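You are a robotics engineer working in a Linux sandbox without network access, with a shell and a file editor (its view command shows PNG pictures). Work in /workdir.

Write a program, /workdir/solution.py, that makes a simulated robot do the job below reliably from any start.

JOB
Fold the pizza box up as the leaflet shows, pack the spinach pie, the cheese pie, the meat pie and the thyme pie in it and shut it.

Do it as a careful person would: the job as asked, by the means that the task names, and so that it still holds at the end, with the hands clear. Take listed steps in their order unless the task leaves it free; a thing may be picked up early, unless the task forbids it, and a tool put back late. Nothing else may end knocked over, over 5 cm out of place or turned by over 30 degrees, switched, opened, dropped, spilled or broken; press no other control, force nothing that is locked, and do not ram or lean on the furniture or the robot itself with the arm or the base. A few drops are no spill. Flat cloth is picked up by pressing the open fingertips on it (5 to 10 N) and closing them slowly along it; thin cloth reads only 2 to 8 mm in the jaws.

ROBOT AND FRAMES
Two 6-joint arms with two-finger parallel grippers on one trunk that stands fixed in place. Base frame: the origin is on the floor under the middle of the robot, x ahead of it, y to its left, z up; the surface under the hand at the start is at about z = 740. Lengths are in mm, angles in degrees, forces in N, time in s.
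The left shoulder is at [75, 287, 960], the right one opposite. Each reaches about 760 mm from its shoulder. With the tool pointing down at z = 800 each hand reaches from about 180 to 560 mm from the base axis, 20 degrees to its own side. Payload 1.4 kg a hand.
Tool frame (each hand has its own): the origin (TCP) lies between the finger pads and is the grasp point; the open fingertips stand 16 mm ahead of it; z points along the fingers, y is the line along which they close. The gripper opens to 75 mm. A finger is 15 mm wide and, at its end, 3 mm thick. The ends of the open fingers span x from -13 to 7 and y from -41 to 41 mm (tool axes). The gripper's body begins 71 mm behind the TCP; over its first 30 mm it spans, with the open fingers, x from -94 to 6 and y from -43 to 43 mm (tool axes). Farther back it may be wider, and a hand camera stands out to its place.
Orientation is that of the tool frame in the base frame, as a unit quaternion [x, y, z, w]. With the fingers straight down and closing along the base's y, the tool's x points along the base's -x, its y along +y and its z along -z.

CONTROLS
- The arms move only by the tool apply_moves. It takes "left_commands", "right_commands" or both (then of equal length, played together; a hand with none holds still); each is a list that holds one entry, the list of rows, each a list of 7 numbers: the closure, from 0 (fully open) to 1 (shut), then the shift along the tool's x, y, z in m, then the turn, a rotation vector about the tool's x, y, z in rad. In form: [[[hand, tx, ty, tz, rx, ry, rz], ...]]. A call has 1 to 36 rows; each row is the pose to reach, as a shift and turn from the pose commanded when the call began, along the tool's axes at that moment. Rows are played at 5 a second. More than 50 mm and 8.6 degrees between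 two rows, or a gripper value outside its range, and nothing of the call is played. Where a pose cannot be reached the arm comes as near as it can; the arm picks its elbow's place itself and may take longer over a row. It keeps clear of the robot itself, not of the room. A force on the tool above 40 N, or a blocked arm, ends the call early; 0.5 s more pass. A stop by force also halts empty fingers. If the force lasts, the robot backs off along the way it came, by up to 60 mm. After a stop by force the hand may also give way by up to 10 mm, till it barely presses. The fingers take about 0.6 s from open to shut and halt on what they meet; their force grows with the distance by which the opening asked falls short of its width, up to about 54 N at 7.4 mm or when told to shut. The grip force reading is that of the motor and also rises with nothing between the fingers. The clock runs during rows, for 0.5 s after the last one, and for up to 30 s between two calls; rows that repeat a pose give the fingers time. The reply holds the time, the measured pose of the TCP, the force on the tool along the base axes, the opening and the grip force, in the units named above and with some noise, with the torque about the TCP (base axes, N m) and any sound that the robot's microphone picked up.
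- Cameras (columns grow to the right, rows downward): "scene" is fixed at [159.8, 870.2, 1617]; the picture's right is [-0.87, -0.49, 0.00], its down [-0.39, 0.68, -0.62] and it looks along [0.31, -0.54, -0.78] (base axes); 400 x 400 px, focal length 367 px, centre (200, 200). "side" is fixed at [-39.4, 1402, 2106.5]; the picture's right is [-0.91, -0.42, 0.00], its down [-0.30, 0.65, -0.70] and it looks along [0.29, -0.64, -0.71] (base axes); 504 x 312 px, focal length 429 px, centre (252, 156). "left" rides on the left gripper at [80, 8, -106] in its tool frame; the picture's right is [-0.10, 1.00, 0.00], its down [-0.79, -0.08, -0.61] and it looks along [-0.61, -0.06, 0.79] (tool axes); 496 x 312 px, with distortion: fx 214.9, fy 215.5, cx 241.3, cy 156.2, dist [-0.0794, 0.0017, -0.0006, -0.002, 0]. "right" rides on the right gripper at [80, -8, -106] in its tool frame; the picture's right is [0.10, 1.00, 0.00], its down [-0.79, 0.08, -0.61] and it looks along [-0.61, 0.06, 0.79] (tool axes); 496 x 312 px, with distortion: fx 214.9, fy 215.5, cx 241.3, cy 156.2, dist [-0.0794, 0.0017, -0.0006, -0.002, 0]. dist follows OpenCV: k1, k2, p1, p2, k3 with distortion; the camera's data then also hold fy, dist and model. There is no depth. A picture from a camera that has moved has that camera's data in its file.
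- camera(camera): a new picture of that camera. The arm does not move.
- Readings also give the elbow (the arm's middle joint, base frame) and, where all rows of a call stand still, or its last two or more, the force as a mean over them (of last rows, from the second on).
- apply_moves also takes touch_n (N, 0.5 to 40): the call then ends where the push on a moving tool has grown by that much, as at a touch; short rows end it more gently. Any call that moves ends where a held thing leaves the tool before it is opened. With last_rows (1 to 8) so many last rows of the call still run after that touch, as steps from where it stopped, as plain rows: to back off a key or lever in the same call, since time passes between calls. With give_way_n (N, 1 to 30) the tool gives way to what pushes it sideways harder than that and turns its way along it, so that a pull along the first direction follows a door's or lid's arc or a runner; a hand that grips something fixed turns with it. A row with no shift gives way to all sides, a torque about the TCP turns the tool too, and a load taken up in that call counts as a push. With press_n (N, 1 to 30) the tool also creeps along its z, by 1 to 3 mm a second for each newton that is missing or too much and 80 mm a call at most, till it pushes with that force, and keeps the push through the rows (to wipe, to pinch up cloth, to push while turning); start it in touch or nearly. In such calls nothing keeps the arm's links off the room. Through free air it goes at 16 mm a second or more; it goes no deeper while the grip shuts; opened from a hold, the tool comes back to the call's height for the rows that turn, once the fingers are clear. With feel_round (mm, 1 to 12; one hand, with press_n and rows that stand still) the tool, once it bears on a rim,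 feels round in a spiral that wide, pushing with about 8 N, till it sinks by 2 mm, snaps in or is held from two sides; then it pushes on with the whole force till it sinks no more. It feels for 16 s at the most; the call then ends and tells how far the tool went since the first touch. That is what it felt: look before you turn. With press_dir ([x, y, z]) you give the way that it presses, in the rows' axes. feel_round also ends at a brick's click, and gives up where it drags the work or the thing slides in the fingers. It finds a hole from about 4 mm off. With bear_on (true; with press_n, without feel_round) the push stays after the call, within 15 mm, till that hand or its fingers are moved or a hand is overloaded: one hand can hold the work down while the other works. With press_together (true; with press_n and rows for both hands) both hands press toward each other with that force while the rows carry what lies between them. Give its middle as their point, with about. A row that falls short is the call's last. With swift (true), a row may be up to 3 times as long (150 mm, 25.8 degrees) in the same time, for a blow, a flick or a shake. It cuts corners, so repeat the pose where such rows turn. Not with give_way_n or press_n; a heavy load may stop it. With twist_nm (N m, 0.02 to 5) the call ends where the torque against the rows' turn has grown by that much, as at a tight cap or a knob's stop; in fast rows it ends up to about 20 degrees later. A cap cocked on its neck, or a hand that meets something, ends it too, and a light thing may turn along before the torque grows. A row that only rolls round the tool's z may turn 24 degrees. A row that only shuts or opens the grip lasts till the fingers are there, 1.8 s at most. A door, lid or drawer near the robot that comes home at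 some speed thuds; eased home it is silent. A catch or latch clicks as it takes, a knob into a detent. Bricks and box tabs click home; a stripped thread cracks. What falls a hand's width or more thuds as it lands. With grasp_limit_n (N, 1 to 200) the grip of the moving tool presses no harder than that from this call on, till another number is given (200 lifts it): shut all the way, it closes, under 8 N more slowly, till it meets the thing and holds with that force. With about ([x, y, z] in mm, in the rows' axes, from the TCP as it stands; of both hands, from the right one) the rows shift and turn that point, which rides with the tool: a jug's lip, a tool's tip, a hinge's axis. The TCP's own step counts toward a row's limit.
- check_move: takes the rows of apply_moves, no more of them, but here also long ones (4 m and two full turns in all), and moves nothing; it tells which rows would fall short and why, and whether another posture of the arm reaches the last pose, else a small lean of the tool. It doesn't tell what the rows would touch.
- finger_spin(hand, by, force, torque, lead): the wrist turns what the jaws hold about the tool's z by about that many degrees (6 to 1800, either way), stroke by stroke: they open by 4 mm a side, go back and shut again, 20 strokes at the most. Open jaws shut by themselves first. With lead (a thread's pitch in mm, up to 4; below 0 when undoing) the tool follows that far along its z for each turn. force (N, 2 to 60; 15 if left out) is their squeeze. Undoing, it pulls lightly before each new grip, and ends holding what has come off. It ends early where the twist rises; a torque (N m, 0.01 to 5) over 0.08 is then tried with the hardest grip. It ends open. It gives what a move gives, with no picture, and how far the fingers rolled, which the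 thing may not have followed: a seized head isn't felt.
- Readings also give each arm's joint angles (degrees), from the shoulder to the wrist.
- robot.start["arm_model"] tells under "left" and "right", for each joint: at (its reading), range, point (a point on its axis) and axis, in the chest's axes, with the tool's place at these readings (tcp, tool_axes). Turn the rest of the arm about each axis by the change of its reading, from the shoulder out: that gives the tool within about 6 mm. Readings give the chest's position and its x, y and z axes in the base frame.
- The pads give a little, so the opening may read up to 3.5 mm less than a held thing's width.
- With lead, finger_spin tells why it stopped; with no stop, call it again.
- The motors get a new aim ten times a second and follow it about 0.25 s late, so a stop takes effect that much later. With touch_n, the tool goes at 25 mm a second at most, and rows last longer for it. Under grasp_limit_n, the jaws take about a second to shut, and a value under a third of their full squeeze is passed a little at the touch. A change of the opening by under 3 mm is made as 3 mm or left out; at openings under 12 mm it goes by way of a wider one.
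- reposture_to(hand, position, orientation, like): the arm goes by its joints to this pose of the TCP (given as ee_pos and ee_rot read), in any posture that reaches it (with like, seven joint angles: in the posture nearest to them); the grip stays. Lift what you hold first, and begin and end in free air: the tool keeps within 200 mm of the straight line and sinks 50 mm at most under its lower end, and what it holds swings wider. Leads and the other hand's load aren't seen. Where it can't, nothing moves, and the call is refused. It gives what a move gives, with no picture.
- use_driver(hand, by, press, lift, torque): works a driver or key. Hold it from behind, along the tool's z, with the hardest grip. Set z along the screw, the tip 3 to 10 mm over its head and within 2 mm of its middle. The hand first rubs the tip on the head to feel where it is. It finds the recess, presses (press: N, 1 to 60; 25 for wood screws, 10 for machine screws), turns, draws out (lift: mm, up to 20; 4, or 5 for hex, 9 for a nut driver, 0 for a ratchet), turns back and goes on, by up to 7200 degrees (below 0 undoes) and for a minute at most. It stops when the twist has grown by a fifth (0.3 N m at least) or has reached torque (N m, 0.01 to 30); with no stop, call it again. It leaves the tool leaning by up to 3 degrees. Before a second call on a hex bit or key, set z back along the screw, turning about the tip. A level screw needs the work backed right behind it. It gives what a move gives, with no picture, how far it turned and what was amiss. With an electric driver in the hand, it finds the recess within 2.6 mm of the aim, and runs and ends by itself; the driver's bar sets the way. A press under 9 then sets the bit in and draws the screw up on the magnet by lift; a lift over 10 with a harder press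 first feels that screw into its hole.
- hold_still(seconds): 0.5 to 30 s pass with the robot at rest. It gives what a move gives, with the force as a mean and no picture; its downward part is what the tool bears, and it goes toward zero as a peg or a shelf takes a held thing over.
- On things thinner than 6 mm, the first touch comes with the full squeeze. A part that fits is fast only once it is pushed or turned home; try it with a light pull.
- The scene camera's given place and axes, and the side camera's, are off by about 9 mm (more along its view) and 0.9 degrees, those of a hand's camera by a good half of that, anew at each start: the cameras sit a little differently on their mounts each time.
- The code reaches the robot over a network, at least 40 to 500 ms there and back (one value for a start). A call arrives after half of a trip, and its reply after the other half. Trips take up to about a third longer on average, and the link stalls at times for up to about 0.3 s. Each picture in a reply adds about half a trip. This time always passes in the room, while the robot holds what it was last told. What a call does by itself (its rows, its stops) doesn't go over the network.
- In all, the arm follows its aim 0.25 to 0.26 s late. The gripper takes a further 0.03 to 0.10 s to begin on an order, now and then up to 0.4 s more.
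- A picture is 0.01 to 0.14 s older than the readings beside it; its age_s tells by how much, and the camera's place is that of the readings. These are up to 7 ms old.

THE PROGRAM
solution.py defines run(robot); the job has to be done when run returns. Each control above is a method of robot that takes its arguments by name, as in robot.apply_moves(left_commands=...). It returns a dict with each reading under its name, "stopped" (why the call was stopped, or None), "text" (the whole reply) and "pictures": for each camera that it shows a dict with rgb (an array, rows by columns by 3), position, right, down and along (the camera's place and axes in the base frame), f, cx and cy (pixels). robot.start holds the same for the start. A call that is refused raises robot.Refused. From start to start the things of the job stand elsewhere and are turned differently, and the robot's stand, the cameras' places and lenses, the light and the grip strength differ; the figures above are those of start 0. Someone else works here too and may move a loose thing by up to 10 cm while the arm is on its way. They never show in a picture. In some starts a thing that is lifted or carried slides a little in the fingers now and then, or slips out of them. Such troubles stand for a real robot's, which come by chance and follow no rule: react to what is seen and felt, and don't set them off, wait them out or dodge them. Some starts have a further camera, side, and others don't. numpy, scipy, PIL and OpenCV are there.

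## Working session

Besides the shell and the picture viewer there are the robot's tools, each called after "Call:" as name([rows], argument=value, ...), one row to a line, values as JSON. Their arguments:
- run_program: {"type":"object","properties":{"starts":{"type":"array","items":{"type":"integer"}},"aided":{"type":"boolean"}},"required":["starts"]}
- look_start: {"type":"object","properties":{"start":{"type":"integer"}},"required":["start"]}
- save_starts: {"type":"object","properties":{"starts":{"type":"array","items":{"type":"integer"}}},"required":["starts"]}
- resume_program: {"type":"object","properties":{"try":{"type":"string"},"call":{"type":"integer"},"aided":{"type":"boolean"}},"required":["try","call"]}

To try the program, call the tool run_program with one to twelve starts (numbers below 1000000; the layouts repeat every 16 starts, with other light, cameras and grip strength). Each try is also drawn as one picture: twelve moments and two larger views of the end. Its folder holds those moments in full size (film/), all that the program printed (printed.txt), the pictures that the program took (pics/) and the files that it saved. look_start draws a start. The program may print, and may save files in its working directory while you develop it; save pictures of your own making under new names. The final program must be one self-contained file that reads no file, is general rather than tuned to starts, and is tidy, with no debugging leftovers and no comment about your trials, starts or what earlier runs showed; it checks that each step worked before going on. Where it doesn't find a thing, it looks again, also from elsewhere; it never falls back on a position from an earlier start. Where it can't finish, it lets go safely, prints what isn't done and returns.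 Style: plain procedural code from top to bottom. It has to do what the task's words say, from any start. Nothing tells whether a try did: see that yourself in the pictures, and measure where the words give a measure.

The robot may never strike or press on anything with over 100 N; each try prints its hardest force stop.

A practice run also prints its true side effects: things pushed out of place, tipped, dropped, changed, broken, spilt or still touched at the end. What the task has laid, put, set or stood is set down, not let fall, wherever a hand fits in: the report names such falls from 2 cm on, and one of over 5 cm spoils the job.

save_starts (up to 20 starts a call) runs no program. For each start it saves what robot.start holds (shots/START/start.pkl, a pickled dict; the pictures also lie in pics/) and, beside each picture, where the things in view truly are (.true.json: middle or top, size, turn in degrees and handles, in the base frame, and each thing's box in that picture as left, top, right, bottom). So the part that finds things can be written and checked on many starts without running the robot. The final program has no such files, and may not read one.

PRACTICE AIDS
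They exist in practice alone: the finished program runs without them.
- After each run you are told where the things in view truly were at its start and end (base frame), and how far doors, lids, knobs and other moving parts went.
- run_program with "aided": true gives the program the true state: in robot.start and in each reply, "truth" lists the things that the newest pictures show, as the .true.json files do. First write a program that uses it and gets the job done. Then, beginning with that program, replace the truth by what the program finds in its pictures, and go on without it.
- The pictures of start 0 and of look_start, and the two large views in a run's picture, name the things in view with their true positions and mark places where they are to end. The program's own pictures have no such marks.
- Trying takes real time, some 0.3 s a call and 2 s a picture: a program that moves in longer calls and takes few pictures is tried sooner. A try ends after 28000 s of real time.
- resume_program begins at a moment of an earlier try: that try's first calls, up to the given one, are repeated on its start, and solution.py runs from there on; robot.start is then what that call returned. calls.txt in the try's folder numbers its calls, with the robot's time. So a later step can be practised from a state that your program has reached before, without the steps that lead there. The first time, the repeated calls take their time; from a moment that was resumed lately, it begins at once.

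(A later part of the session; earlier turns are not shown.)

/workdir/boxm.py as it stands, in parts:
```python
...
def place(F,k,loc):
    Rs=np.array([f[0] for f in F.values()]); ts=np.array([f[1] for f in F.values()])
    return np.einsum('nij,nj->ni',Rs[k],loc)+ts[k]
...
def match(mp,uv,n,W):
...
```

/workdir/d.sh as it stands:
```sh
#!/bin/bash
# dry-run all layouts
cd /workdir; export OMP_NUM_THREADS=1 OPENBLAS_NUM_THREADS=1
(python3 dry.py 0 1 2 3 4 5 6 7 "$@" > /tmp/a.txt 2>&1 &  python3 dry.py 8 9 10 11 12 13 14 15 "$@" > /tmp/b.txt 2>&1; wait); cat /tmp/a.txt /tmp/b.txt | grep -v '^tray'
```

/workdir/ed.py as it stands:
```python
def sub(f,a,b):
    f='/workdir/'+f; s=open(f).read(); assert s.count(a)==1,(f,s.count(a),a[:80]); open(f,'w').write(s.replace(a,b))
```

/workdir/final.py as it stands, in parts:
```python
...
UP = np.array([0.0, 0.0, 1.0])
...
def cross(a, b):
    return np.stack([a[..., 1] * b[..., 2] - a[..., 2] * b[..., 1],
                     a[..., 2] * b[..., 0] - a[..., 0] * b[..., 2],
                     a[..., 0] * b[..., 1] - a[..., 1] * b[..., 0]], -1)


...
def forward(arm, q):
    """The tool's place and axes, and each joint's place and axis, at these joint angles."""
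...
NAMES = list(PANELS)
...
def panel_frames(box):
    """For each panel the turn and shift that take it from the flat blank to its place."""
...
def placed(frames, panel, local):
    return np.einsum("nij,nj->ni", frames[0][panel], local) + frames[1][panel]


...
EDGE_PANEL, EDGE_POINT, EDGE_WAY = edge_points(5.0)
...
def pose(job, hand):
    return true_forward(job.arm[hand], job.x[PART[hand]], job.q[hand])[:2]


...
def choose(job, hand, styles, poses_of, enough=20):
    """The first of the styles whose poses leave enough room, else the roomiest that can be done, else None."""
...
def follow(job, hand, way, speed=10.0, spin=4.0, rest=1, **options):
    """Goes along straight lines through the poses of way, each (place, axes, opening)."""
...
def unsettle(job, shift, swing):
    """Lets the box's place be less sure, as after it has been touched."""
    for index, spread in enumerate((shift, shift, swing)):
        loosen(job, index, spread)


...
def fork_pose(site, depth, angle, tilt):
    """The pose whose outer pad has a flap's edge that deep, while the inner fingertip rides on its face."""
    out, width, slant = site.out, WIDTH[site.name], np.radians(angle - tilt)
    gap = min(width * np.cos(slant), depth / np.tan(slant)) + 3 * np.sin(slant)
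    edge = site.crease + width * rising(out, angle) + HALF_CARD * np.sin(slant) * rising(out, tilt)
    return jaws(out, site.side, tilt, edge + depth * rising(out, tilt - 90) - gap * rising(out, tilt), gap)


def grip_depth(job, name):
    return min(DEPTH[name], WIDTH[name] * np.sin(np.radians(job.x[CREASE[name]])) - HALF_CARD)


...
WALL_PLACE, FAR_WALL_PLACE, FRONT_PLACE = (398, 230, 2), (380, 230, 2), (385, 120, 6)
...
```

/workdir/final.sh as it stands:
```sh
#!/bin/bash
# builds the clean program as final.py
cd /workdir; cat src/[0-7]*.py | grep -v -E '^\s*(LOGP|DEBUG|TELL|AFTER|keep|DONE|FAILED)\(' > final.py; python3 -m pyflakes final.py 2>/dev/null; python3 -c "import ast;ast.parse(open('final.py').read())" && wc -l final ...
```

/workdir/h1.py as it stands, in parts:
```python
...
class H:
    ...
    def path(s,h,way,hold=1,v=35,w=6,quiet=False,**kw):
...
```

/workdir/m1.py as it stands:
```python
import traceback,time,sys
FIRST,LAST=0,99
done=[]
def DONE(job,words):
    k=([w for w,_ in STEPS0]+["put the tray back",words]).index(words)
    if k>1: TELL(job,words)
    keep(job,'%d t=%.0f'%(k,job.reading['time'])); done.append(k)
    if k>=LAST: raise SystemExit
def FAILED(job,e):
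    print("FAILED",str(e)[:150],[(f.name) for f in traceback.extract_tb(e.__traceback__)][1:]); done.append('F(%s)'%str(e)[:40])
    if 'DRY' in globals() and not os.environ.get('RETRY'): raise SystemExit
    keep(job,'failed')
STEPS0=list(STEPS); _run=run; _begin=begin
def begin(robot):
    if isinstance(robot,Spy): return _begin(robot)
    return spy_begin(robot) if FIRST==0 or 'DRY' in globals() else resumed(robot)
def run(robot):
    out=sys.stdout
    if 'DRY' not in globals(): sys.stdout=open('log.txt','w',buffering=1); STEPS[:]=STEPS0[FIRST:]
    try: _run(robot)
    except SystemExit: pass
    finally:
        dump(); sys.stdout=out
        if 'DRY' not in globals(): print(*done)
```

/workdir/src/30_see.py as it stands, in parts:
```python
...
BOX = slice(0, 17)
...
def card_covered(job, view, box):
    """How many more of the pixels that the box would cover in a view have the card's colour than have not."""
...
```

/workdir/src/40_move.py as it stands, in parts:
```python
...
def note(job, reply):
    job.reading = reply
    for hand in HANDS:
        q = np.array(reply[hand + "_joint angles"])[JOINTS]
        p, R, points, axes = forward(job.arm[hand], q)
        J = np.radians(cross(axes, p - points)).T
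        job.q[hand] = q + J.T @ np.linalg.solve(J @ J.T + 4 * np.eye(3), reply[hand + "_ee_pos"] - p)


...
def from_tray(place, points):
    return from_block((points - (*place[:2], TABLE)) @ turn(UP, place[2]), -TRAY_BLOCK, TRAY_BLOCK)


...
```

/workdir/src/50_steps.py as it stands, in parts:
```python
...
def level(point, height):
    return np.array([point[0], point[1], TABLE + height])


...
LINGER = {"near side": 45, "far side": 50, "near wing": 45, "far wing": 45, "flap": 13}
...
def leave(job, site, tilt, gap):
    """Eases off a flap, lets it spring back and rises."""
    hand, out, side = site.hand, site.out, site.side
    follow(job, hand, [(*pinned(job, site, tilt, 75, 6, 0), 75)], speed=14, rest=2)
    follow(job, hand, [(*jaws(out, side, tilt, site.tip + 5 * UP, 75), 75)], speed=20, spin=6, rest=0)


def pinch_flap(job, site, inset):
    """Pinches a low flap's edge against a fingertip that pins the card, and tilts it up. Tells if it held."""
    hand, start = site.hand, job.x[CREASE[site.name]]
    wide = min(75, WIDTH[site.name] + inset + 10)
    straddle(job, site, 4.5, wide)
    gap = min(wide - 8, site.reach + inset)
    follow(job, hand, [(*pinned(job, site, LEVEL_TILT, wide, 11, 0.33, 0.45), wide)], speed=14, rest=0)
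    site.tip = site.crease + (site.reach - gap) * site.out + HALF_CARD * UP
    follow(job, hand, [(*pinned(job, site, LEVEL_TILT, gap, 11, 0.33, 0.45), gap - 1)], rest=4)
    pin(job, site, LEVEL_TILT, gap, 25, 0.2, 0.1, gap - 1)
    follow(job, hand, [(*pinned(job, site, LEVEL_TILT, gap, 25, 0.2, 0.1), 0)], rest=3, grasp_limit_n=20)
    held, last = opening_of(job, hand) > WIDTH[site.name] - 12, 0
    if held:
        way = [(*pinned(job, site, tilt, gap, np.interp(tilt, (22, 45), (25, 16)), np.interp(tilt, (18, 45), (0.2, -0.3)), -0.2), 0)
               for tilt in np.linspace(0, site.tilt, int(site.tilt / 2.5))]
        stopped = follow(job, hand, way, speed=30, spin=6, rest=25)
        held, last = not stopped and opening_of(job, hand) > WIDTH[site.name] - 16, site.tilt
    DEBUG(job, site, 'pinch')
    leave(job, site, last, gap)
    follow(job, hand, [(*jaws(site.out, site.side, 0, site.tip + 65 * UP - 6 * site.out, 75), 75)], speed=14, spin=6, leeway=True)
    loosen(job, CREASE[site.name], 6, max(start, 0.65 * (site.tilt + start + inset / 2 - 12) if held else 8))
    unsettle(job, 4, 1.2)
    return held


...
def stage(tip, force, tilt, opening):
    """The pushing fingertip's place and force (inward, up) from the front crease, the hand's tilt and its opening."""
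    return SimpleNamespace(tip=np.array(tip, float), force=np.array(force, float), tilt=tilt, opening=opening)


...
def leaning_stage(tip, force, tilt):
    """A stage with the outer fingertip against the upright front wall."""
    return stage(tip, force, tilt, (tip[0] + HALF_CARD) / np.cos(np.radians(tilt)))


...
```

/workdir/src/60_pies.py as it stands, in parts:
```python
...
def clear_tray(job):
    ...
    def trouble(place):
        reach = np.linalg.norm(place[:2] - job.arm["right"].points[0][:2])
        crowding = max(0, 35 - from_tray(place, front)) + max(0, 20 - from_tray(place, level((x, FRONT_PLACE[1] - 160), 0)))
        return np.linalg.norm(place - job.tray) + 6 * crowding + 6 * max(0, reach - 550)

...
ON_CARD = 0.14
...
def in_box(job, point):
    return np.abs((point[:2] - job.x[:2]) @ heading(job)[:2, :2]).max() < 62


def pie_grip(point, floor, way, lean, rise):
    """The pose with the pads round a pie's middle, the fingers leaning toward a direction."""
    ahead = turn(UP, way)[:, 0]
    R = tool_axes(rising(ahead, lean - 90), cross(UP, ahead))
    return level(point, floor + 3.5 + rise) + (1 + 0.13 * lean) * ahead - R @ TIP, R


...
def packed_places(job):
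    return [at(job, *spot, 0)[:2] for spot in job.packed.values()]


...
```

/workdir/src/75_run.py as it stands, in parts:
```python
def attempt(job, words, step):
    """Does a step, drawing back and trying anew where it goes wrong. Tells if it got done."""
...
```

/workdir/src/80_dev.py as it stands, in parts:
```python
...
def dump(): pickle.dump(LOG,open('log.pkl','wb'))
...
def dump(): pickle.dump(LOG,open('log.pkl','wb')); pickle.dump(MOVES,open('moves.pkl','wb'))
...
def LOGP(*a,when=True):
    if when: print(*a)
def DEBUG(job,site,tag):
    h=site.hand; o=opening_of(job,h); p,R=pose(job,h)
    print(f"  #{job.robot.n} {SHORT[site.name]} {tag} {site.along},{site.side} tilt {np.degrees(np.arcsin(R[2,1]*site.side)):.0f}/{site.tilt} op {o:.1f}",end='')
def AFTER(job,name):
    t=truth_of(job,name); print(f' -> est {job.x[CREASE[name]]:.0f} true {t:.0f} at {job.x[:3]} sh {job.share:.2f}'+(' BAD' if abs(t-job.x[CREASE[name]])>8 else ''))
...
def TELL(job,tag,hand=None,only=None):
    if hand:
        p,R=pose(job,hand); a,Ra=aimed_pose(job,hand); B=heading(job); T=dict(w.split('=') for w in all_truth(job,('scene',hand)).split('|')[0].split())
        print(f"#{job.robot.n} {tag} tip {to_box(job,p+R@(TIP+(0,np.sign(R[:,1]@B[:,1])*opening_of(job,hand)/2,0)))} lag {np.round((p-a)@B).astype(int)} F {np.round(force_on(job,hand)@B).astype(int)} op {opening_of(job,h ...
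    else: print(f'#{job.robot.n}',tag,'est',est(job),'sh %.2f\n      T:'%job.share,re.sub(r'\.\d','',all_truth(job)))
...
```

```bash
cd /workdir && awk 'length>124 {print FILENAME": "$0}' final.py | cut -c10-; grep -n "card_covered\|leave(job" src/*.py | cut -c1-140; cat src/75_run.py | head -16; sed -n '/^def raise_flap/,/^# ---/p' src/50_steps.py | grep -n -B2 -A6 "site and"
```

```text
         camera=camera, rgb=rgb, light=light, tan=tan, white=np.median(rgb[bright & (tan <= np.percentile(tan[bright], 25))], 0),
     best, rows = np.argmax(np.minimum(fall, 0.16 + 0.1 * fall) - 0.04 * np.abs(steps[6:-6]) / reach[:, None], 1), np.arange(len(fall))
                           q={}, aim={}, told={}, grip={}, clicks=0, setbacks=0, tray=None, tray_home=None, tray_touched=False, packed={})
         views += look(job, *(camera for camera in ("scene", "side") if camera in job.robot.start["pictures"] and camera not in cameras))
                 fits += [supposing(job, views, [*zip(range(3), (15, 15, 3), place), *changes]) for changes in [[], *guesses]]
         return site.crease - 12 * site.out, wide, (*fork_pose(site, grip_depth(job, name), 92 + site.tilt, 2 + site.tilt), 3)
     return bearing(job, site.hand, *jaws(site.out, site.side, tilt, site.tip, gap), force, site.tip + share * gap * site.out)
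         way = [(*pinned(job, site, tilt, gap, np.interp(tilt, (22, 45), (25, 16)), np.interp(tilt, (18, 45), (0.2, -0.3)), -0.2), 0)
     follow(job, hand, [(*jaws(site.out, site.side, 0, site.tip + 65 * UP - 6 * site.out, 75), 75)], speed=14, spin=6, leeway=True)
         follow(job, hand, [(p - 3 * UP, R, 0) for p, R in way], speed=14, rest=LINGER[site.name] if site.tilt > 60 else 25, grasp_limit_n=50)
         return [(*ear_grip(job, name, style, angle, rise), 40) for angle, rise in ((first, 50), (first, 0), (50, 0), (100, 0), (bend, 0))]
     style = choose(job, "left", [(*grip, lead) for lead in (0, 15, 28) for grip in ((1, 0), (-1, 24), (-1, 12), (-1, 0))], poses_of, 8)
         follow(job, "left", [(*ear_grip(job, name, style, angle, 0), 0) for angle in np.linspace(first, bend, 24)], spin=7.5, rest=40)
         follow(job, "left", [(*ear_grip(job, name, style, angle, 0), 0) for angle in np.linspace(bend, first, 10)], spin=7.5)
     count = int(max(np.linalg.norm(b.tip - a.tip) / 5, abs(b.opening - a.opening) / 3.2, np.linalg.norm(b.force - a.force) / 2, 1))
     return [stage(*(x + (y - x) * (i + 1) / count for x, y in zip(vars(a).values(), vars(b).values()))) for i in range(count)]
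             stage((10, 84), (5, -0.5), -40, 56), stage((18, 81), (6.5, -2.5), -40, 56), stage((26, 75), (4.5, -3.5), -40, 56)]
             leaning_stage((30, 40), (4, -9), -26), leaning_stage((31, 33), (4, -7), -16), leaning_stage((29, 23), (3, -4), -5),
 LID_GUESSES = [[(CREASE["back"], 6, back), (CREASE["lid"], 8, lid)] for back, lid in ((85, 72), (70, 45), (52, 20), (33, 8))]
     front = placed(panel_frames(np.r_[x, FRONT_PLACE[1:], np.zeros(14)]), EDGE_PANEL, EDGE_POINT)[EDGE_PANEL >= NAMES.index("front")]
     places = [place for place in places if min(job.tray[0], job.table_edge + 120) <= place[0] <= max(job.tray[0], job.far_limit - 130)]
     length = next((length for length in range(0, 400, 5) if from_tray(job.tray_home, box + length * heading(job)[:, 1]) > 22), 0)
         if score > sure - ON_CARD * in_box(job, place) and all(np.linalg.norm(place[:2] - other) > 30 for other in packed_places(job)):
         return np.array([turn(UP, way)[:2, :2] @ (x, side * (opening / 2 + 4)) for x in lengthwise for side in (1, -1)]) + point
     """Takes a pie gently, not from a direction that has missed it, and sets it down in the box. Gives where it should now be."""
     way, point = min(pie_ways(name, seen if PIES[name][1] else np.r_[seen[:2], way]), key=lambda option: abs((option[0] - way + 180) % 360 - 180))
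         path.append(pie_grip(spot, floor, way + share * (slot_way - way), lean + share * (slot_lean - lean), np.interp(from_box, (55, 110), (66, 30))))
src/30_see.py:183:def card_covered(job, view, box):
src/50_steps.py:22:    covered = sum(card_covered(job, view, x[BOX]) for view in views)
src/50_steps.py:255:def leave(job, site, tilt, gap):
src/50_steps.py:280:    leave(job, site, last, gap)


def attempt(job, words, step):
    """Does a step, drawing back and trying anew where it goes wrong. Tells if it got done."""
    for job.setbacks in range(5):
        try:
            step(job)
            DONE(job, words)
            return True
        except (Failed, job.robot.Refused) as trouble:
            print("Could not %s: %s." % (words, str(trouble).splitlines()[0]))
            FAILED(job, trouble)
            back_off(job)
            TELL(job, 'backed off')
    return False

13-            deep = angle < 3.5 and attempt % 3 == 2
14-            site = pinning_site(job, name, *(((17,), 20, 70) if deep else ((45, 40, 35, 30, 22), 2, WIDTH[name])))
15:            site and pinch_flap(job, site, 24 if deep else 2)
16-        elif site := clamping_site(job, name, (62, 48, 42, 37, 33, 30, 22, 12)):
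17-            stand_flap(job, site)
18-        if not site:
19-            raise Failed("the %s is out of reach" % name)
20-        angles = np.clip(job.x[CREASE[name]] + np.array([-30, 30]), 3, 85)
21-        survey(job, *spots, guesses=[[(CREASE[name], 8, angle)] for angle in angles])
```

```bash
cd /workdir && python3 - <<'E'
from ed import sub
sub('src/30_see.py','def card_covered(job, view, box):','def card_covered(view, box):')
sub('src/50_steps.py','card_covered(job, view, x[BOX])','card_covered(view, x[BOX])')
sub('src/50_steps.py','def leave(job, site, tilt, gap):','def leave(job, site, tilt):')
sub('src/50_steps.py','leave(job, site, last, gap)','leave(job, site, last)')
sub('src/50_steps.py','''            site and pinch_flap(job, site, 24 if deep else 2)
''','''            if site:
                pinch_flap(job, site, 24 if deep else 2)
''')
sub('src/50_steps.py','''and tilts it up. Tells if it held."""''','''and tilts it up."""''')
sub('src/40_move.py','''        p, R, points, axes = forward(job.arm[hand], q)
        J = np.radians(cross(axes, p - points)).T
        job.q''','''        p, _, points, axes = forward(job.arm[hand], q)
        J = np.radians(cross(axes, p - points)).T
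        job.q''')
s=open('src/75_run.py').read().replace('attempt(job','try_step(job').replace('''    for job.setbacks in range(5):
''','''    for setbacks in range(5):
        job.setbacks = setbacks
''')
open('src/75_run.py','w').write(s)
f='src/60_pies.py'
sub(f,'''        crowding = max(0, 35 - from_tray(place, front)) + max(0, 20 - from_tray(place, level((x, FRONT_PLACE[1] - 160), 0)))
        return np.linalg.norm(place - job.tray) + 6 * crowding + 6 * max(0, reach - 550)''','''        crowding = max(0, 35 - from_tray(place, front)) + max(0, 20 - from_tray(place, before))
        return np.linalg.norm(place - job.tray) + (6 + 0.3 * crowding) * crowding + 6 * max(0, reach - 550)''')
sub(f,'''    front = placed(panel_frames(np.r_[x, FRONT_PLACE[1:], np.zeros(14)]), EDGE_PANEL, EDGE_POINT)[EDGE_PANEL >= NAMES.index("front")]
''','''    edges = placed(panel_frames(np.r_[x, FRONT_PLACE[1:], np.zeros(14)]), EDGE_PANEL, EDGE_POINT)
    front, before = edges[EDGE_PANEL >= NAMES.index("front")], level((x, FRONT_PLACE[1] - 160), 0)
''')
sub(f,'''    places = [place for place in places if min(job.tray[0], job.table_edge + 120) <= place[0] <= max(job.tray[0], job.far_limit - 130)]
''','''    nearest, farthest = min(job.tray[0], job.table_edge + 120), max(job.tray[0], job.far_limit - 130)
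    places = [place for place in places if nearest <= place[0] <= farthest]
''')
sub(f,'''        if score > sure - ON_CARD * in_box(job, place) and all(np.linalg.norm(place[:2] - other) > 30 for other in packed_places(job)):
''','''        apart = all(np.linalg.norm(place[:2] - other) > 30 for other in packed_places(job))
        if apart and score > sure - ON_CARD * in_box(job, place):
''')
sub(f,'''and sets it down in the box. Gives where it should now be."""''','''and sets it down in the box.
    Gives where it should now be."""''')
sub(f,'''        path.append(pie_grip(spot, floor, way + share * (slot_way - way), lean + share * (slot_lean - lean), np.interp(from_box, (55, 110), (66, 30))))
''','''        rise = np.interp(from_box, (55, 110), (66, 30))
        path.append(pie_grip(spot, floor, way + share * (slot_way - way), lean + share * (slot_lean - lean), rise))
''')
E
grep -n -A4 "^    loosen(job, CREASE\[site.name\], 6" src/50_steps.py | cut -c1-120; grep -n "attempt" src/80_dev.py m1.py dry.py | cut -c1-80
cat > wrap.py <<'E'
import ast,glob,re,sys
W=120
def breaks(line):
    st=[];out=[];q=None
    for i,c in enumerate(line):
        if q:
            if c==q:q=None
            continue
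        if c in '"\'':q=c
        elif c in '([{': st.append(i)
        elif c in ')]}':
            if st: st.pop()
            else: st=None; break
        elif c==' ':
            kind=0 if re.match(r' for ',line[i:]) else 1 if line[i-1]==',' else 0.5 if re.match(r' (if|and|or) ',line[i:]) else None
            if kind is not None and not re.search(r'for [\w, ()]*,$',line[:i]): out.append((i,list(st),kind))
    return out
def wrap(line,inside):
    if len(line)<=W or re.match(r'\s*(LOGP|DEBUG|TELL|AFTER|keep|DONE|FAILED)\(|\s*(#|""")',line): return [line]
    ind=len(line)-len(line.lstrip()); opts=[]
    for i,st,kind in breaks(line):
        if not st and not inside: continue
        col=st[-1]+1 if st else ind
        if i<=W and col+len(line)-i-1<=W and i>col+8: opts.append((len(st),kind,-i,col))
    if not opts: print('CANNOT',line.strip()[:150]); return [line]
    _,_,i,col=min(opts); i=-i
    return [line[:i],' '*col+line[i+1:]]
for f in sorted(glob.glob('src/[0-7]*.py')):
    s=open(f).read(); out=[]; depth=0
    for line in s.split('\n'):
        out+=wrap(line,depth>0)
        code=re.sub(r'"[^"]*"|\'[^\']*\'|#.*','',line); depth+=sum(code.count(c) for c in '([{')-sum(code.count(c) for c in ')]}')
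    t='\n'.join(out); assert ast.dump(ast.parse(s))==ast.dump(ast.parse(t)),f
    open(f,'w').write(t)
E
python3 wrap.py
```

```text
282:    loosen(job, CREASE[site.name], 6, max(start, 0.65 * (site.tilt + start + inset / 2 - 12) if held else 8))
283-    unsettle(job, 4, 1.2)
284-    return held
285-
286-
CANNOT if np.linalg.norm(job.tray[:2] - job.tray_home[:2]) < 16 and abs((job.tray[2] - job.tray_home[2] + 90) % 180 - 90) < 10:
```

```bash
cd /workdir && python3 - <<'E'
from ed import sub
sub('src/50_steps.py','''    unsettle(job, 4, 1.2)
    return held
''','''    unsettle(job, 4, 1.2)
''')
sub('src/60_pies.py','''    if np.linalg.norm(job.tray[:2] - job.tray_home[:2]) < 16 and abs((job.tray[2] - job.tray_home[2] + 90) % 180 - 90) < 10:
''','''    off = job.tray - job.tray_home
    if np.linalg.norm(off[:2]) < 16 and abs((off[2] + 90) % 180 - 90) < 10:
''')
E
cp final.py /tmp/final_old.py; ./final.sh; python3 lint.py | head -8 | cut -c1-200; diff /tmp/final_old.py final.py | grep '^>' | cut -c1-124 | sed -n '1,200p' | awk 'NR%1==0' | grep -v '^> *$' | wc -l; diff /tmp/final_old.py final.py | grep '^>' | cut -c2-124 | sed -n '1,24p'; ./mk.sh m1.py; ./d.sh 2>&1 | tr ';' '\n' | grep -v -c " ok "; ./d.sh 2>&1 | tr ';' '\n' | grep -c " ok "
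```

```text
2280 final.py
unused top ['run'] dups []
undefined set()
attrs never read set()
long lines []
['# How an arm differs from its readings: joint offsets, joint scale, sag per N m,', '# place and lean of its foot, place and lean of its camera.', '# Flat, in mm from the middle of its bottom: u acro
92
         camera=camera, rgb=rgb, light=light, tan=tan,
         white=np.median(rgb[bright & (tan <= np.percentile(tan[bright], 25))], 0),
     best, rows = np.argmax(np.minimum(fall, 0.16 + 0.1 * fall) - 0.04 * np.abs(steps[6:-6]) / reach[:, None],
                            1), np.arange(len(fall))
 def card_covered(view, box):
                           q={}, aim={}, told={}, grip={}, clicks=0, setbacks=0, tray=None, tray_home=None,
                           tray_touched=False, packed={})
         p, _, points, axes = forward(job.arm[hand], q)
             steps[done:done + 1] = [(q, steps[done][1])
                                     for q in joint_steps(job.arm[hand], job.aim[hand], steps[done][0])]
     return [make_view(job, camera, listen(job, job.robot.camera(camera=camera))["pictures"][camera])
             for camera in cameras]
     covered = sum(card_covered(view, x[BOX]) for view in views)
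         views += look(job, *(camera for camera in ("scene", "side") if camera in job.robot.start["pictures"]
                              and camera not in cameras))
                 fits += [supposing(job, views, [*zip(range(3), (15, 15, 3), place), *changes])
                          for changes in [[], *guesses]]
         if follow(job, hand, [(aim - step * UP, axes, opening)],
                   speed=3) or before - pose(job, hand)[0][2] < 0.4 * step:
         return site.crease - 12 * site.out, wide, (*fork_pose(site, grip_depth(job, name), 92 + site.tilt,
                                                               2 + site.tilt), 3)
     return bearing(job, site.hand, *jaws(site.out, site.side, tilt, site.tip, gap), force,
                    site.tip + share * gap * site.out)
 def leave(job, site, tilt):
1
16
```

```bash
cd /workdir && python3 - <<'E'
from ed import sub
sub('src/30_see.py','''    best, rows = np.argmax(np.minimum(fall, 0.16 + 0.1 * fall) - 0.04 * np.abs(steps[6:-6]) / reach[:, None],
                           1), np.arange(len(fall))
''','''    best = np.argmax(np.minimum(fall, 0.16 + 0.1 * fall) - 0.04 * np.abs(steps[6:-6]) / reach[:, None], 1)
    rows = np.arange(len(fall))
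''')
sub('src/50_steps.py','''        if follow(job, hand, [(aim - step * UP, axes, opening)],
                  speed=3) or before - pose(job, hand)[0][2] < 0.4 * step:
''','''        stopped = follow(job, hand, [(aim - step * UP, axes, opening)], speed=3)
        if stopped or before - pose(job, hand)[0][2] < 0.4 * step:
''')
sub('src/50_steps.py','''        return site.crease - 12 * site.out, wide, (*fork_pose(site, grip_depth(job, name), 92 + site.tilt,
                                                              2 + site.tilt), 3)
''','''        last = fork_pose(site, grip_depth(job, name), 92 + site.tilt, 2 + site.tilt)
        return site.crease - 12 * site.out, wide, (*last, 3)
''')
E
./final.sh; diff /tmp/final_old.py final.py | grep '^>' | cut -c2-124 | sed -n '25,100p'
```

```text
2280 final.py
     """Pinches a low flap's edge against a fingertip that pins the card, and tilts it up."""
         way = [(*pinned(job, site, tilt, gap, np.interp(tilt, (22, 45), (25, 16)),
                         np.interp(tilt, (18, 45), (0.2, -0.3)), -0.2), 0)
     leave(job, site, last)
     follow(job, hand, [(*jaws(site.out, site.side, 0, site.tip + 65 * UP - 6 * site.out, 75), 75)], speed=14, spin=6,
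            leeway=True)
         follow(job, hand, [(p - 3 * UP, R, 0) for p, R in way], speed=14, rest=LINGER[site.name]
                if site.tilt > 60 else 25, grasp_limit_n=50)
             if site:
                 pinch_flap(job, site, 24 if deep else 2)
     steps = np.stack(np.meshgrid(np.arange(-120, 121, 8), np.arange(0, 300, 12), (-12, -6, 0, 6, 12)),
                      -1).reshape(-1, 3)
     style = choose(job, hand, [(spot, lean, side) for spot in spots for lean in leans for side in (1, -1)], poses_of,
                    15)
         return [(*ear_grip(job, name, style, angle, rise), 40)
                 for angle, rise in ((first, 50), (first, 0), (50, 0), (100, 0), (bend, 0))]
     style = choose(job, "left", [(*grip, lead) for lead in (0, 15, 28)
                                  for grip in ((1, 0), (-1, 24), (-1, 12), (-1, 0))], poses_of, 8)
         follow(job, "left", [(*ear_grip(job, name, style, angle, 0), 0) for angle in np.linspace(first, bend, 24)],
                spin=7.5, rest=40)
         follow(job, "left", [(*ear_grip(job, name, style, angle, 0), 0) for angle in np.linspace(bend, first, 10)],
                spin=7.5)
     count = int(max(np.linalg.norm(b.tip - a.tip) / 5, abs(b.opening - a.opening) / 3.2,
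                     np.linalg.norm(b.force - a.force) / 2, 1))
     return [stage(*(x + (y - x) * (i + 1) / count for x, y in zip(vars(a).values(), vars(b).values())))
             for i in range(count)]
     over = [stage((-32, 82), (2.4, 0.3), -40, 25), stage((-16, 83), (2.2, 0), -40, 45),
             stage((0, 84), (2.2, 0), -40, 56),
             stage((10, 84), (5, -0.5), -40, 56), stage((18, 81), (6.5, -2.5), -40, 56),
             stage((26, 75), (4.5, -3.5), -40, 56)]
     down = [stage((27, 66), (2.5, -4.5), -40, 56), stage((26, 56), (2, -7), -40, 54),
             stage((26, 46), (2.5, -9), -36, 48),
             leaning_stage((30, 40), (4, -9), -26), leaning_stage((31, 33), (4, -7), -16),
             leaning_stage((29, 23), (3, -4), -5),
 LID_GUESSES = [[(CREASE["back"], 6, back), (CREASE["lid"], 8, lid)]
                for back, lid in ((85, 72), (70, 45), (52, 20), (33, 8))]
         return [(*grip(style, angle, rise), 40)
                 for angle, rise in ((0, 50), (0, 0), (45, 0), (top(style), 0), (44, 55))]
     edges = placed(panel_frames(np.r_[x, FRONT_PLACE[1:], np.zeros(14)]), EDGE_PANEL, EDGE_POINT)
     front, before = edges[EDGE_PANEL >= NAMES.index("front")], level((x, FRONT_PLACE[1] - 160), 0)
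         crowding = max(0, 35 - from_tray(place, front)) + max(0, 20 - from_tray(place, before))
         return np.linalg.norm(place - job.tray) + (6 + 0.3 * crowding) * crowding + 6 * max(0, reach - 550)
     nearest, farthest = min(job.tray[0], job.table_edge + 120), max(job.tray[0], job.far_limit - 130)
     places = [place for place in places if nearest <= place[0] <= farthest]
     off = job.tray - job.tray_home
     if np.linalg.norm(off[:2]) < 16 and abs((off[2] + 90) % 180 - 90) < 10:
     length = next((length for length in range(0, 400, 5)
                    if from_tray(job.tray_home, box + length * heading(job)[:, 1]) > 22), 0)
         apart = all(np.linalg.norm(place[:2] - other) > 30 for other in packed_places(job))
         if apart and score > sure - ON_CARD * in_box(job, place):
         return np.array([turn(UP, way)[:2, :2] @ (x, side * (opening / 2 + 4)) for x in lengthwise
                          for side in (1, -1)]) + point
     return choose(job, "right", styles[:60],
                   lambda style: [(*pie_grip(style[1], floor, style[0], style[2], rise), opening)
     """Takes a pie gently, not from a direction that has missed it, and sets it down in the box.
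     Gives where it should now be."""
     way, point = min(pie_ways(name, seen if PIES[name][1] else np.r_[seen[:2], way]),
                      key=lambda option: abs((option[0] - way + 180) % 360 - 180))
         rise = np.interp(from_box, (55, 110), (66, 30))
         path.append(pie_grip(spot, floor, way + share * (slot_way - way), lean + share * (slot_lean - lean), rise))
     calibrate(job, "right",
               [(0, -120, 330, 0, 0), (0, -150, 280, -60, 0), (0, -120, 280, 50, 10), (0, -60, 260, -50, 20)])
 def try_step(job, words, step):
     for setbacks in range(5):
         job.setbacks = setbacks
         if undone or not try_step(job, words, step):
     if not try_step(job, "put the tray back", tidy_up):
     if STEPS[-1][0] not in undone and not try_step(job, "keep the lid shut", check_lid):
```

```bash
cd /workdir && python3 - <<'E'
from ed import sub
f='src/50_steps.py'
sub(f,'''        follow(job, hand, [(p - 3 * UP, R, 0) for p, R in way], speed=14, rest=LINGER[site.name]
               if site.tilt > 60 else 25, grasp_limit_n=50)
''','''        follow(job, hand, [(p - 3 * UP, R, 0) for p, R in way], speed=14,
               rest=LINGER[site.name] if site.tilt > 60 else 25, grasp_limit_n=50)
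''')
sub(f,'''    steps = np.stack(np.meshgrid(np.arange(-120, 121, 8), np.arange(0, 300, 12), (-12, -6, 0, 6, 12)),
                     -1).reshape(-1, 3)
''','''    grid = np.meshgrid(np.arange(-120, 121, 8), np.arange(0, 300, 12), (-12, -6, 0, 6, 12))
    steps = np.stack(grid, -1).reshape(-1, 3)
''')
sub(f,'''    style = choose(job, hand, [(spot, lean, side) for spot in spots for lean in leans for side in (1, -1)], poses_of,
                   15)
''','''    styles = [(spot, lean, side) for spot in spots for lean in leans for side in (1, -1)]
    style = choose(job, hand, styles, poses_of, 15)
''')
sub(f,'''    style = choose(job, "left", [(*grip, lead) for lead in (0, 15, 28)
                                 for grip in ((1, 0), (-1, 24), (-1, 12), (-1, 0))], poses_of, 8)
''','''    styles = [(*grip, lead) for lead in (0, 15, 28) for grip in ((1, 0), (-1, 24), (-1, 12), (-1, 0))]
    style = choose(job, "left", styles, poses_of, 8)
''')
sub(f,'''            stage((0, 84), (2.2, 0), -40, 56),
            stage((10, 84), (5, -0.5), -40, 56), stage((18, 81), (6.5, -2.5), -40, 56),
            stage((26, 75), (4.5, -3.5), -40, 56)]
''','''            stage((0, 84), (2.2, 0), -40, 56), stage((10, 84), (5, -0.5), -40, 56),
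            stage((18, 81), (6.5, -2.5), -40, 56), stage((26, 75), (4.5, -3.5), -40, 56)]
''')
sub(f,'''            stage((26, 46), (2.5, -9), -36, 48),
            leaning_stage((30, 40), (4, -9), -26), leaning_stage((31, 33), (4, -7), -16),
            leaning_stage((29, 23), (3, -4), -5),
''','''            stage((26, 46), (2.5, -9), -36, 48), leaning_stage((30, 40), (4, -9), -26),
            leaning_stage((31, 33), (4, -7), -16), leaning_stage((29, 23), (3, -4), -5),
''')
E
./final.sh; python3 lint.py | head -4; ./mk.sh m1.py; ./d.sh 2>&1 | tr ';' '\n' | grep -c " ok "
python3 - <<'E'
import glob,re
for f in sorted(glob.glob('/workdir/runs/0[678]*_start*/log.txt')):
    L=open(f).read().split('\n')
    for i,l in enumerate(L):
        m=re.match(r'(\w+) take \S+ \d+ \[([^\]]*)\] ([\d.-]+)',l)
        if m:
            d=[float(x) for x in m[2].split()]
            if float(m[3])<0.45 or max(abs(d[0]),abs(d[1]))>12: print(f.split('/')[3],l[:70],'|',L[i+1][:60])
        if 'has moved' in l and 'FAILED' in l: print(f.split('/')[3],l[:110])
        m=re.match(r' +slide \(.*?\) \[([^\]]*)\] \[([^\]]*)\] ([\d.-]+)',l)
        if m and float(m[3])<0.3: print(f.split('/')[3],l[:110])
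E
```

```text
2278 final.py
unused top ['run'] dups []
undefined set()
attrs never read set()
long lines []
16
063_start55 meat take 52 40 [ 12.   1. -44.] 0.11 put 51 22 [ 30. -38.] |    see meat [308.  228.6] 0.67 0.36 0.22 0.16 [319.  236.6  
063_start55 meat take 48 40 [ 16.  -5. -32.] 0.13 put 51 22 [ 30. -38.] |    see meat [308.  229.6] 0.68 0.35 0.23 0.15 [320.  236.6  
063_start55 meat take 48 40 [  7. -10.   8.] 0.06 put 51 22 [ 30. -38.] |    see meat [308.  230.6] 0.66 0.37 0.27 0.13 [319.  235.6  
063_start55 meat take 52 40 [ 11.   1. -44.] 0.09 put 51 22 [ 30. -38.] |    see meat [309.  229.6] 0.69 0.35 0.25 0.17 [319.  235.6  
063_start55 meat take 48 40 [  7. -10.   8.] 0.04 put 51 22 [ 30. -38.] |    see meat [308.  229.6] 0.67 0.39 0.22 0.15 [319.  233.6  
063_start55 meat take 48 40 [ 16.  -4. -40.] 0.10 put 51 22 [ 30. -38.] |    see meat [308.  229.6] 0.69 0.38 0.25 0.14 [318.  233.6  
063_start55 meat take 52 40 [ 11.   0. -40.] 0.10 put 51 22 [ 30. -38.] | Could not pack the pies: the meat pie does not get into the 
063_start55 meat take 56 40 [ 2.  1. 12.] 0.03 put 51 22 [ 30. -38.] |    see meat [308.8 227.3] 0.64 0.46 0.24 0.12 [319.8 235.3  
071_start77 meat take 12 16 [-19.  25. -12.] -0.18 put 55 16 [ 30. -38.] | meat take 16 16 [1. 2. 0.] 0.87 put 55 16 [ 30. -38.]
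072_start92 meat take 8 16 [25. -3. 24.] -0.22 put 51 16 [ 30. -38.] | meat take 8 16 [-1.  3.  0.] 0.80 put 51 16 [ 30. -38.]
072_start95 meat take 338 22 [-2. -2.  4.] 0.40 put 52 22 [ 30. -38.] |    touch -1.9
```

```bash
cd /workdir && cp final.py solution.py && rm -rf bak/src_run82 && cp -r src bak/src_run82 && cp final.py bak/final_run82.py; grep -n -E "LOGP|DEBUG|TELL|pickle|open\(|truth" solution.py; md5sum solution.py
```

```text
5a85d795aef2d635b3d2605b29a0103c  solution.py
```

Call:
run_program(starts=[208,209,210,211,212,213,214,215,216,217,218,223])

```text
start 208: the program ran to its end; ended at 1845 s after 1270 calls; force stops 0; side effects: none; picture: runs/082_start208/film.png
truly, at the start (base frame, mm): pizza box middle [440.0, 317.0, 741.0], turned 1.0 degrees; spinach pie middle [497.0, -156.0, 754.0], turned -17.0 degrees; pizza box inside top [440.0, 318.0, 743.0], turned 1.0 degrees; cheese pie middle [600.0, -104.0, 753.0], turned 155.0 degrees; meat pie middle [568.0, -188.0, 753.0], turned -26.0 degrees; thyme pie middle [527.0, -76.0, 753.0], turned -13.0 degrees; pizza box left front ear middle [319.0, 187.0, 741.0], turned to -0.0 degrees (shut 90.0, open 0.0); pizza box front wall middle [442.0, 188.0, 741.0], turned to -0.0 degrees (shut 90.0, open 0.0); pizza box wall top middle [443.0, 158.0, 741.0], turned to -0.0 degrees (shut 90.0, open 0.0); pizza box inner wall middle [443.0, 129.0, 741.0], turned to 0.0 degrees (shut 90.0, open 0.0); pizza box left side middle [317.0, 315.0, 741.0], turned to 0.0 degrees (shut 90.0, open 0.0); pizza box right front ear middle [565.0, 191.0, 741.0], turned to -0.0 degrees (shut 90.0, open 0.0); pizza box right side middle [563.0, 319.0, 741.0], turned to 0.0 degrees (shut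 90.0, open 0.0); pizza box left back ear middle [315.0, 442.0, 741.0], turned to 0.0 degrees (shut 90.0, open 0.0); pizza box back wall middle [438.0, 445.0, 741.0], turned to -0.0 degrees (shut 90.0, open 0.0); pizza box right back ear middle [561.0, 446.0, 741.0], turned to 0.0 degrees (shut 90.0, open 0.0)
truly, at the end (base frame, mm): pizza box middle [390.0, 121.0, 741.0], turned 9.0 degrees; spinach pie middle [412.0, 161.0, 753.0], turned 54.0 degrees; pizza box inside top [389.0, 123.0, 743.0], turned 9.0 degrees; cheese pie middle [342.0, 152.0, 752.0], turned -167.0 degrees; thyme pie middle [354.0, 79.0, 752.0], turned 25.0 degrees; pizza box back wall middle [373.0, 222.0, 768.0], turned to 87.7 degrees (shut 90.0, open 0.0); pizza box right back ear middle [441.0, 229.0, 768.0], turned to 89.5 degrees (shut 90.0, open 0.0); pizza box left back ear middle [308.0, 208.0, 768.0], turned to 89.5 degrees (shut 90.0, open 0.0); pizza box lid middle [389.0, 128.0, 792.0], turned to 93.6 degrees (shut 90.0, open 0.0); pizza box right lid wing middle [480.0, 140.0, 771.0], turned to 89.6 degrees (shut 90.0, open 0.0); pizza box left lid wing middle [298.0, 110.0, 771.0], turned to 88.9 degrees (shut 90.0, open 0.0); pizza box right side middle [485.0, 136.0, 768.0], turned to 89.8 degrees (shut 90.0, open 0.0); pizza box left side middle [294.0, 106.0, 768.0], turned to 89.6 degrees (shut 90.0, open 0.0); small baking tin middle [546.0, -143.0, 746.0], turned -22.0 degrees; red tin middle [510.0, -680.0, 760.0], turned -96.0 degrees; pizza box wall top middle [405.0, 24.0, 794.0], turned to 93.9 degrees (shut 90.0, open 0.0)
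truly, parts that move: pizza box left front ear turns from 90 (shut) to 0 (open) degrees: -0 at the start, -1.7 to 144.9 on the way, 89.6 at the end; pizza box front wall turns from 90 (shut) to 0 (open) degrees: -0 at the start, -0.4 to 90.5 on the way, 89.5 at the end; pizza box wall top turns from 90 (shut) to 0 (open) degrees: -0 at the start, -0.2 to 96.6 on the way, 93.9 at the end; pizza box inner wall turns from 90 (shut) to 0 (open) degrees: 0 at the start, 0 to 109.7 on the way, 85.4 at the end; pizza box left side turns from 90 (shut) to 0 (open) degrees: 0 at the start, 0 to 118.6 on the way, 89.6 at the end; pizza box right front ear turns from 90 (shut) to 0 (open) degrees: -0 at the start, -36.7 to 145.7 on the way, 89.6 at the end; pizza box right side turns from 90 (shut) to 0 (open) degrees: 0 at the start, 0 to 150.1 on the way, 89.8 at the end; pizza box left back ear turns from 90 (shut) to 0 (open) degrees: 0 at the start, 0 to 144.3 on the way, 89.5 at the end
The box is folded, packed and shut.

start 209: the program ran to its end; ended at 1512 s after 1388 calls; force stops 0; side effects: none; picture: runs/082_start209/film.png
truly, at the start (base frame, mm): pizza box middle [502.0, 288.0, 741.0], turned 18.0 degrees; spinach pie middle [506.0, -128.0, 754.0], turned 96.0 degrees; pizza box inside top [502.0, 289.0, 743.0], turned 18.0 degrees; cheese pie middle [418.0, -53.0, 753.0], turned -92.0 degrees; meat pie middle [508.0, -49.0, 753.0], turned 87.0 degrees; thyme pie middle [421.0, -130.0, 753.0], turned 100.0 degrees; pizza box left side middle [385.0, 249.0, 741.0], turned to 0.0 degrees (shut 90.0, open 0.0); pizza box left front ear middle [425.0, 128.0, 741.0], turned to -0.0 degrees (shut 90.0, open 0.0); pizza box left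 back ear middle [345.0, 370.0, 741.0], turned to 0.0 degrees (shut 90.0, open 0.0); pizza box front wall middle [542.0, 166.0, 741.0], turned to -0.0 degrees (shut 90.0, open 0.0); pizza box wall top middle [552.0, 137.0, 741.0], turned to -0.0 degrees (shut 90.0, open 0.0); pizza box inner wall middle [561.0, 110.0, 741.0], turned to 0.0 degrees (shut 90.0, open 0.0); pizza box back wall middle [462.0, 409.0, 741.0], turned to -0.0 degrees (shut 90.0, open 0.0); red tin middle [510.0, -730.0, 760.0], turned -96.0 degrees; small baking tin middle [464.0, -90.0, 746.0], turned 92.0 degrees; pizza box right side middle [619.0, 326.0, 741.0], turned to 0.0 degrees (shut 90.0, open 0.0)
truly, at the end (base frame, mm): pizza box middle [392.0, 131.0, 741.0], turned 5.0 degrees; spinach pie middle [419.0, 163.0, 753.0], turned -129.0 degrees; pizza box inside top [392.0, 132.0, 743.0], turned 5.0 degrees; cheese pie middle [430.0, 94.0, 752.0], turned -87.0 degrees; meat pie middle [357.0, 87.0, 752.0], turned 51.0 degrees; thyme pie middle [339.0, 151.0, 752.0], turned 151.0 degrees; pizza box back wall middle [382.0, 233.0, 768.0], turned to 87.7 degrees (shut 90.0, open 0.0); pizza box left back ear middle [315.0, 222.0, 768.0], turned to 89.5 degrees (shut 90.0, open 0.0); pizza box right back ear middle [449.0, 235.0, 768.0], turned to 89.5 degrees (shut 90.0, open 0.0); pizza box lid middle [391.0, 138.0, 792.0], turned to 93.8 degrees (shut 90.0, open 0.0); pizza box left lid wing middle [300.0, 126.0, 771.0], turned to 90.4 degrees (shut 90.0, open 0.0); pizza box right lid wing middle [482.0, 144.0, 771.0], turned to 91.8 degrees (shut 90.0, open 0.0); pizza box left side middle [296.0, 121.0, 768.0], turned to 89.7 degrees (shut 90.0, open 0.0); pizza box right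 side middle [488.0, 140.0, 768.0], turned to 89.7 degrees (shut 90.0, open 0.0); small baking tin middle [484.0, -87.0, 746.0], turned 92.0 degrees; pizza box wall top middle [401.0, 33.0, 794.0], turned to 94.1 degrees (shut 90.0, open 0.0)
truly, parts that move: pizza box left side turns from 90 (shut) to 0 (open) degrees: 0 at the start, 0 to 138.6 on the way, 89.7 at the end; pizza box left front ear turns from 90 (shut) to 0 (open) degrees: -0 at the start, -6 to 145.2 on the way, 89.6 at the end; pizza box left back ear turns from 90 (shut) to 0 (open) degrees: 0 at the start, -6.2 to 144.8 on the way, 89.5 at the end; pizza box front wall turns from 90 (shut) to 0 (open) degrees: -0 at the start, -0.6 to 90.5 on the way, 89.5 at the end; pizza box wall top turns from 90 (shut) to 0 (open) degrees: -0 at the start, -0.3 to 97 on the way, 94.1 at the end; pizza box inner wall turns from 90 (shut) to 0 (open) degrees: 0 at the start, 0 to 110.5 on the way, 85.1 at the end; pizza box back wall turns from 90 (shut) to 0 (open) degrees: -0 at the start, -2.4 to 87.7 on the way, 87.7 at the end; pizza box right side turns from 90 (shut) to 0 (open) degrees: 0 at the start, 0 to 145.4 on the way, 89.7 at the end
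The box is folded, packed and shut.

start 210: the program ran to its end; ended at 1410 s after 1330 calls; force stops 1, the hardest at 40 N; side effects: none; picture: runs/082_start210/film.png
truly, at the start (base frame, mm): pizza box middle [499.0, 130.0, 741.0], turned 15.0 degrees; spinach pie middle [522.0, -225.0, 754.0], turned 98.0 degrees; pizza box inside top [499.0, 132.0, 743.0], turned 15.0 degrees; cheese pie middle [433.0, -152.0, 753.0], turned -90.0 degrees; meat pie middle [523.0, -146.0, 753.0], turned 89.0 degrees; thyme pie middle [438.0, -230.0, 753.0], turned 102.0 degrees; pizza box left side middle [380.0, 98.0, 741.0], turned to 0.0 degrees (shut 90.0, open 0.0); pizza box left back ear middle [347.0, 221.0, 741.0], turned to 0.0 degrees (shut 90.0, open 0.0); pizza box left front ear middle [414.0, -25.0, 741.0], turned to -0.0 degrees (shut 90.0, open 0.0); pizza box back wall middle [466.0, 254.0, 741.0], turned to -0.0 degrees (shut 90.0, open 0.0); pizza box left lid wing middle [323.0, 346.0, 741.0], turned to 0.0 degrees (shut 90.0, open 0.0); pizza box front wall middle [533.0, 6.0, 741.0], turned to -0.0 degrees (shut 90.0, open 0.0); pizza box lid middle [433.0, 373.0, 741.0], turned to 0.0 degrees (shut 90.0, open 0.0); pizza box wall top middle [541.0, -22.0, 741.0], turned to -0.0 degrees (shut 90.0, open 0.0); pizza box inner wall middle [549.0, -51.0, 741.0], turned to 0.0 degrees (shut 90.0, open 0.0); pizza box right side middle [618.0, 163.0, 741.0], turned to 0.0 degrees (shut 90.0, open 0.0)
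truly, at the end (base frame, mm): pizza box middle [393.0, 114.0, 741.0], turned 7.0 degrees; spinach pie middle [416.0, 151.0, 753.0], turned 55.0 degrees; pizza box inside top [393.0, 116.0, 743.0], turned 7.0 degrees; cheese pie middle [348.0, 142.0, 752.0], turned -68.0 degrees; meat pie middle [426.0, 76.0, 752.0], turned 53.0 degrees; thyme pie middle [360.0, 73.0, 752.0], turned 93.0 degrees; pizza box back wall middle [380.0, 216.0, 768.0], turned to 87.7 degrees (shut 90.0, open 0.0); pizza box left back ear middle [314.0, 203.0, 768.0], turned to 89.5 degrees (shut 90.0, open 0.0); pizza box right back ear middle [447.0, 220.0, 768.0], turned to 89.5 degrees (shut 90.0, open 0.0); small baking tin middle [485.0, -193.0, 746.0], turned 93.0 degrees; pizza box lid middle [392.0, 121.0, 791.0], turned to 94.1 degrees (shut 90.0, open 0.0); pizza box left lid wing middle [301.0, 106.0, 770.0], turned to 89.9 degrees (shut 90.0, open 0.0); pizza box right lid wing middle [483.0, 130.0, 770.0], turned to 91.3 degrees (shut 90.0, open 0.0); pizza box left side middle [297.0, 102.0, 768.0], turned to 89.6 degrees (shut 90.0, open 0.0); pizza box right side middle [489.0, 127.0, 768.0], turned to 89.6 degrees (shut 90.0, open 0.0); pizza box wall top middle [406.0, 16.0, 794.0], turned to 93.4 degrees (shut 90.0, open 0.0)
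truly, parts that move: pizza box left side turns from 90 (shut) to 0 (open) degrees: 0 at the start, 0 to 118.2 on the way, 89.6 at the end; pizza box left back ear turns from 90 (shut) to 0 (open) degrees: 0 at the start, -0.9 to 144.5 on the way, 89.5 at the end; pizza box left front ear turns from 90 (shut) to 0 (open) degrees: -0 at the start, -0.7 to 145.5 on the way, 89.6 at the end; pizza box back wall turns from 90 (shut) to 0 (open) degrees: -0 at the start, -1.8 to 87.7 on the way, 87.7 at the end; pizza box left lid wing turns from 90 (shut) to 0 (open) degrees: 0 at the start, 0 to 159.6 on the way, 89.9 at the end; pizza box front wall turns from 90 (shut) to 0 (open) degrees: -0 at the start, -1.1 to 90.6 on the way, 89.5 at the end; pizza box lid turns from 90 (shut) to 0 (open) degrees: 0 at the start, -2.6 to 94.2 on the way, 94.1 at the end; pizza box wall top turns from 90 (shut) to 0 (open) degrees: -0 at the start, -0.3 to 96.4 on the way, 93.4 at the end
The box is folded, packed and shut.

start 211: the program ran to its end; ended at 2131 s after 1893 calls; force stops 0; side effects: none; picture: runs/082_start211/film.png
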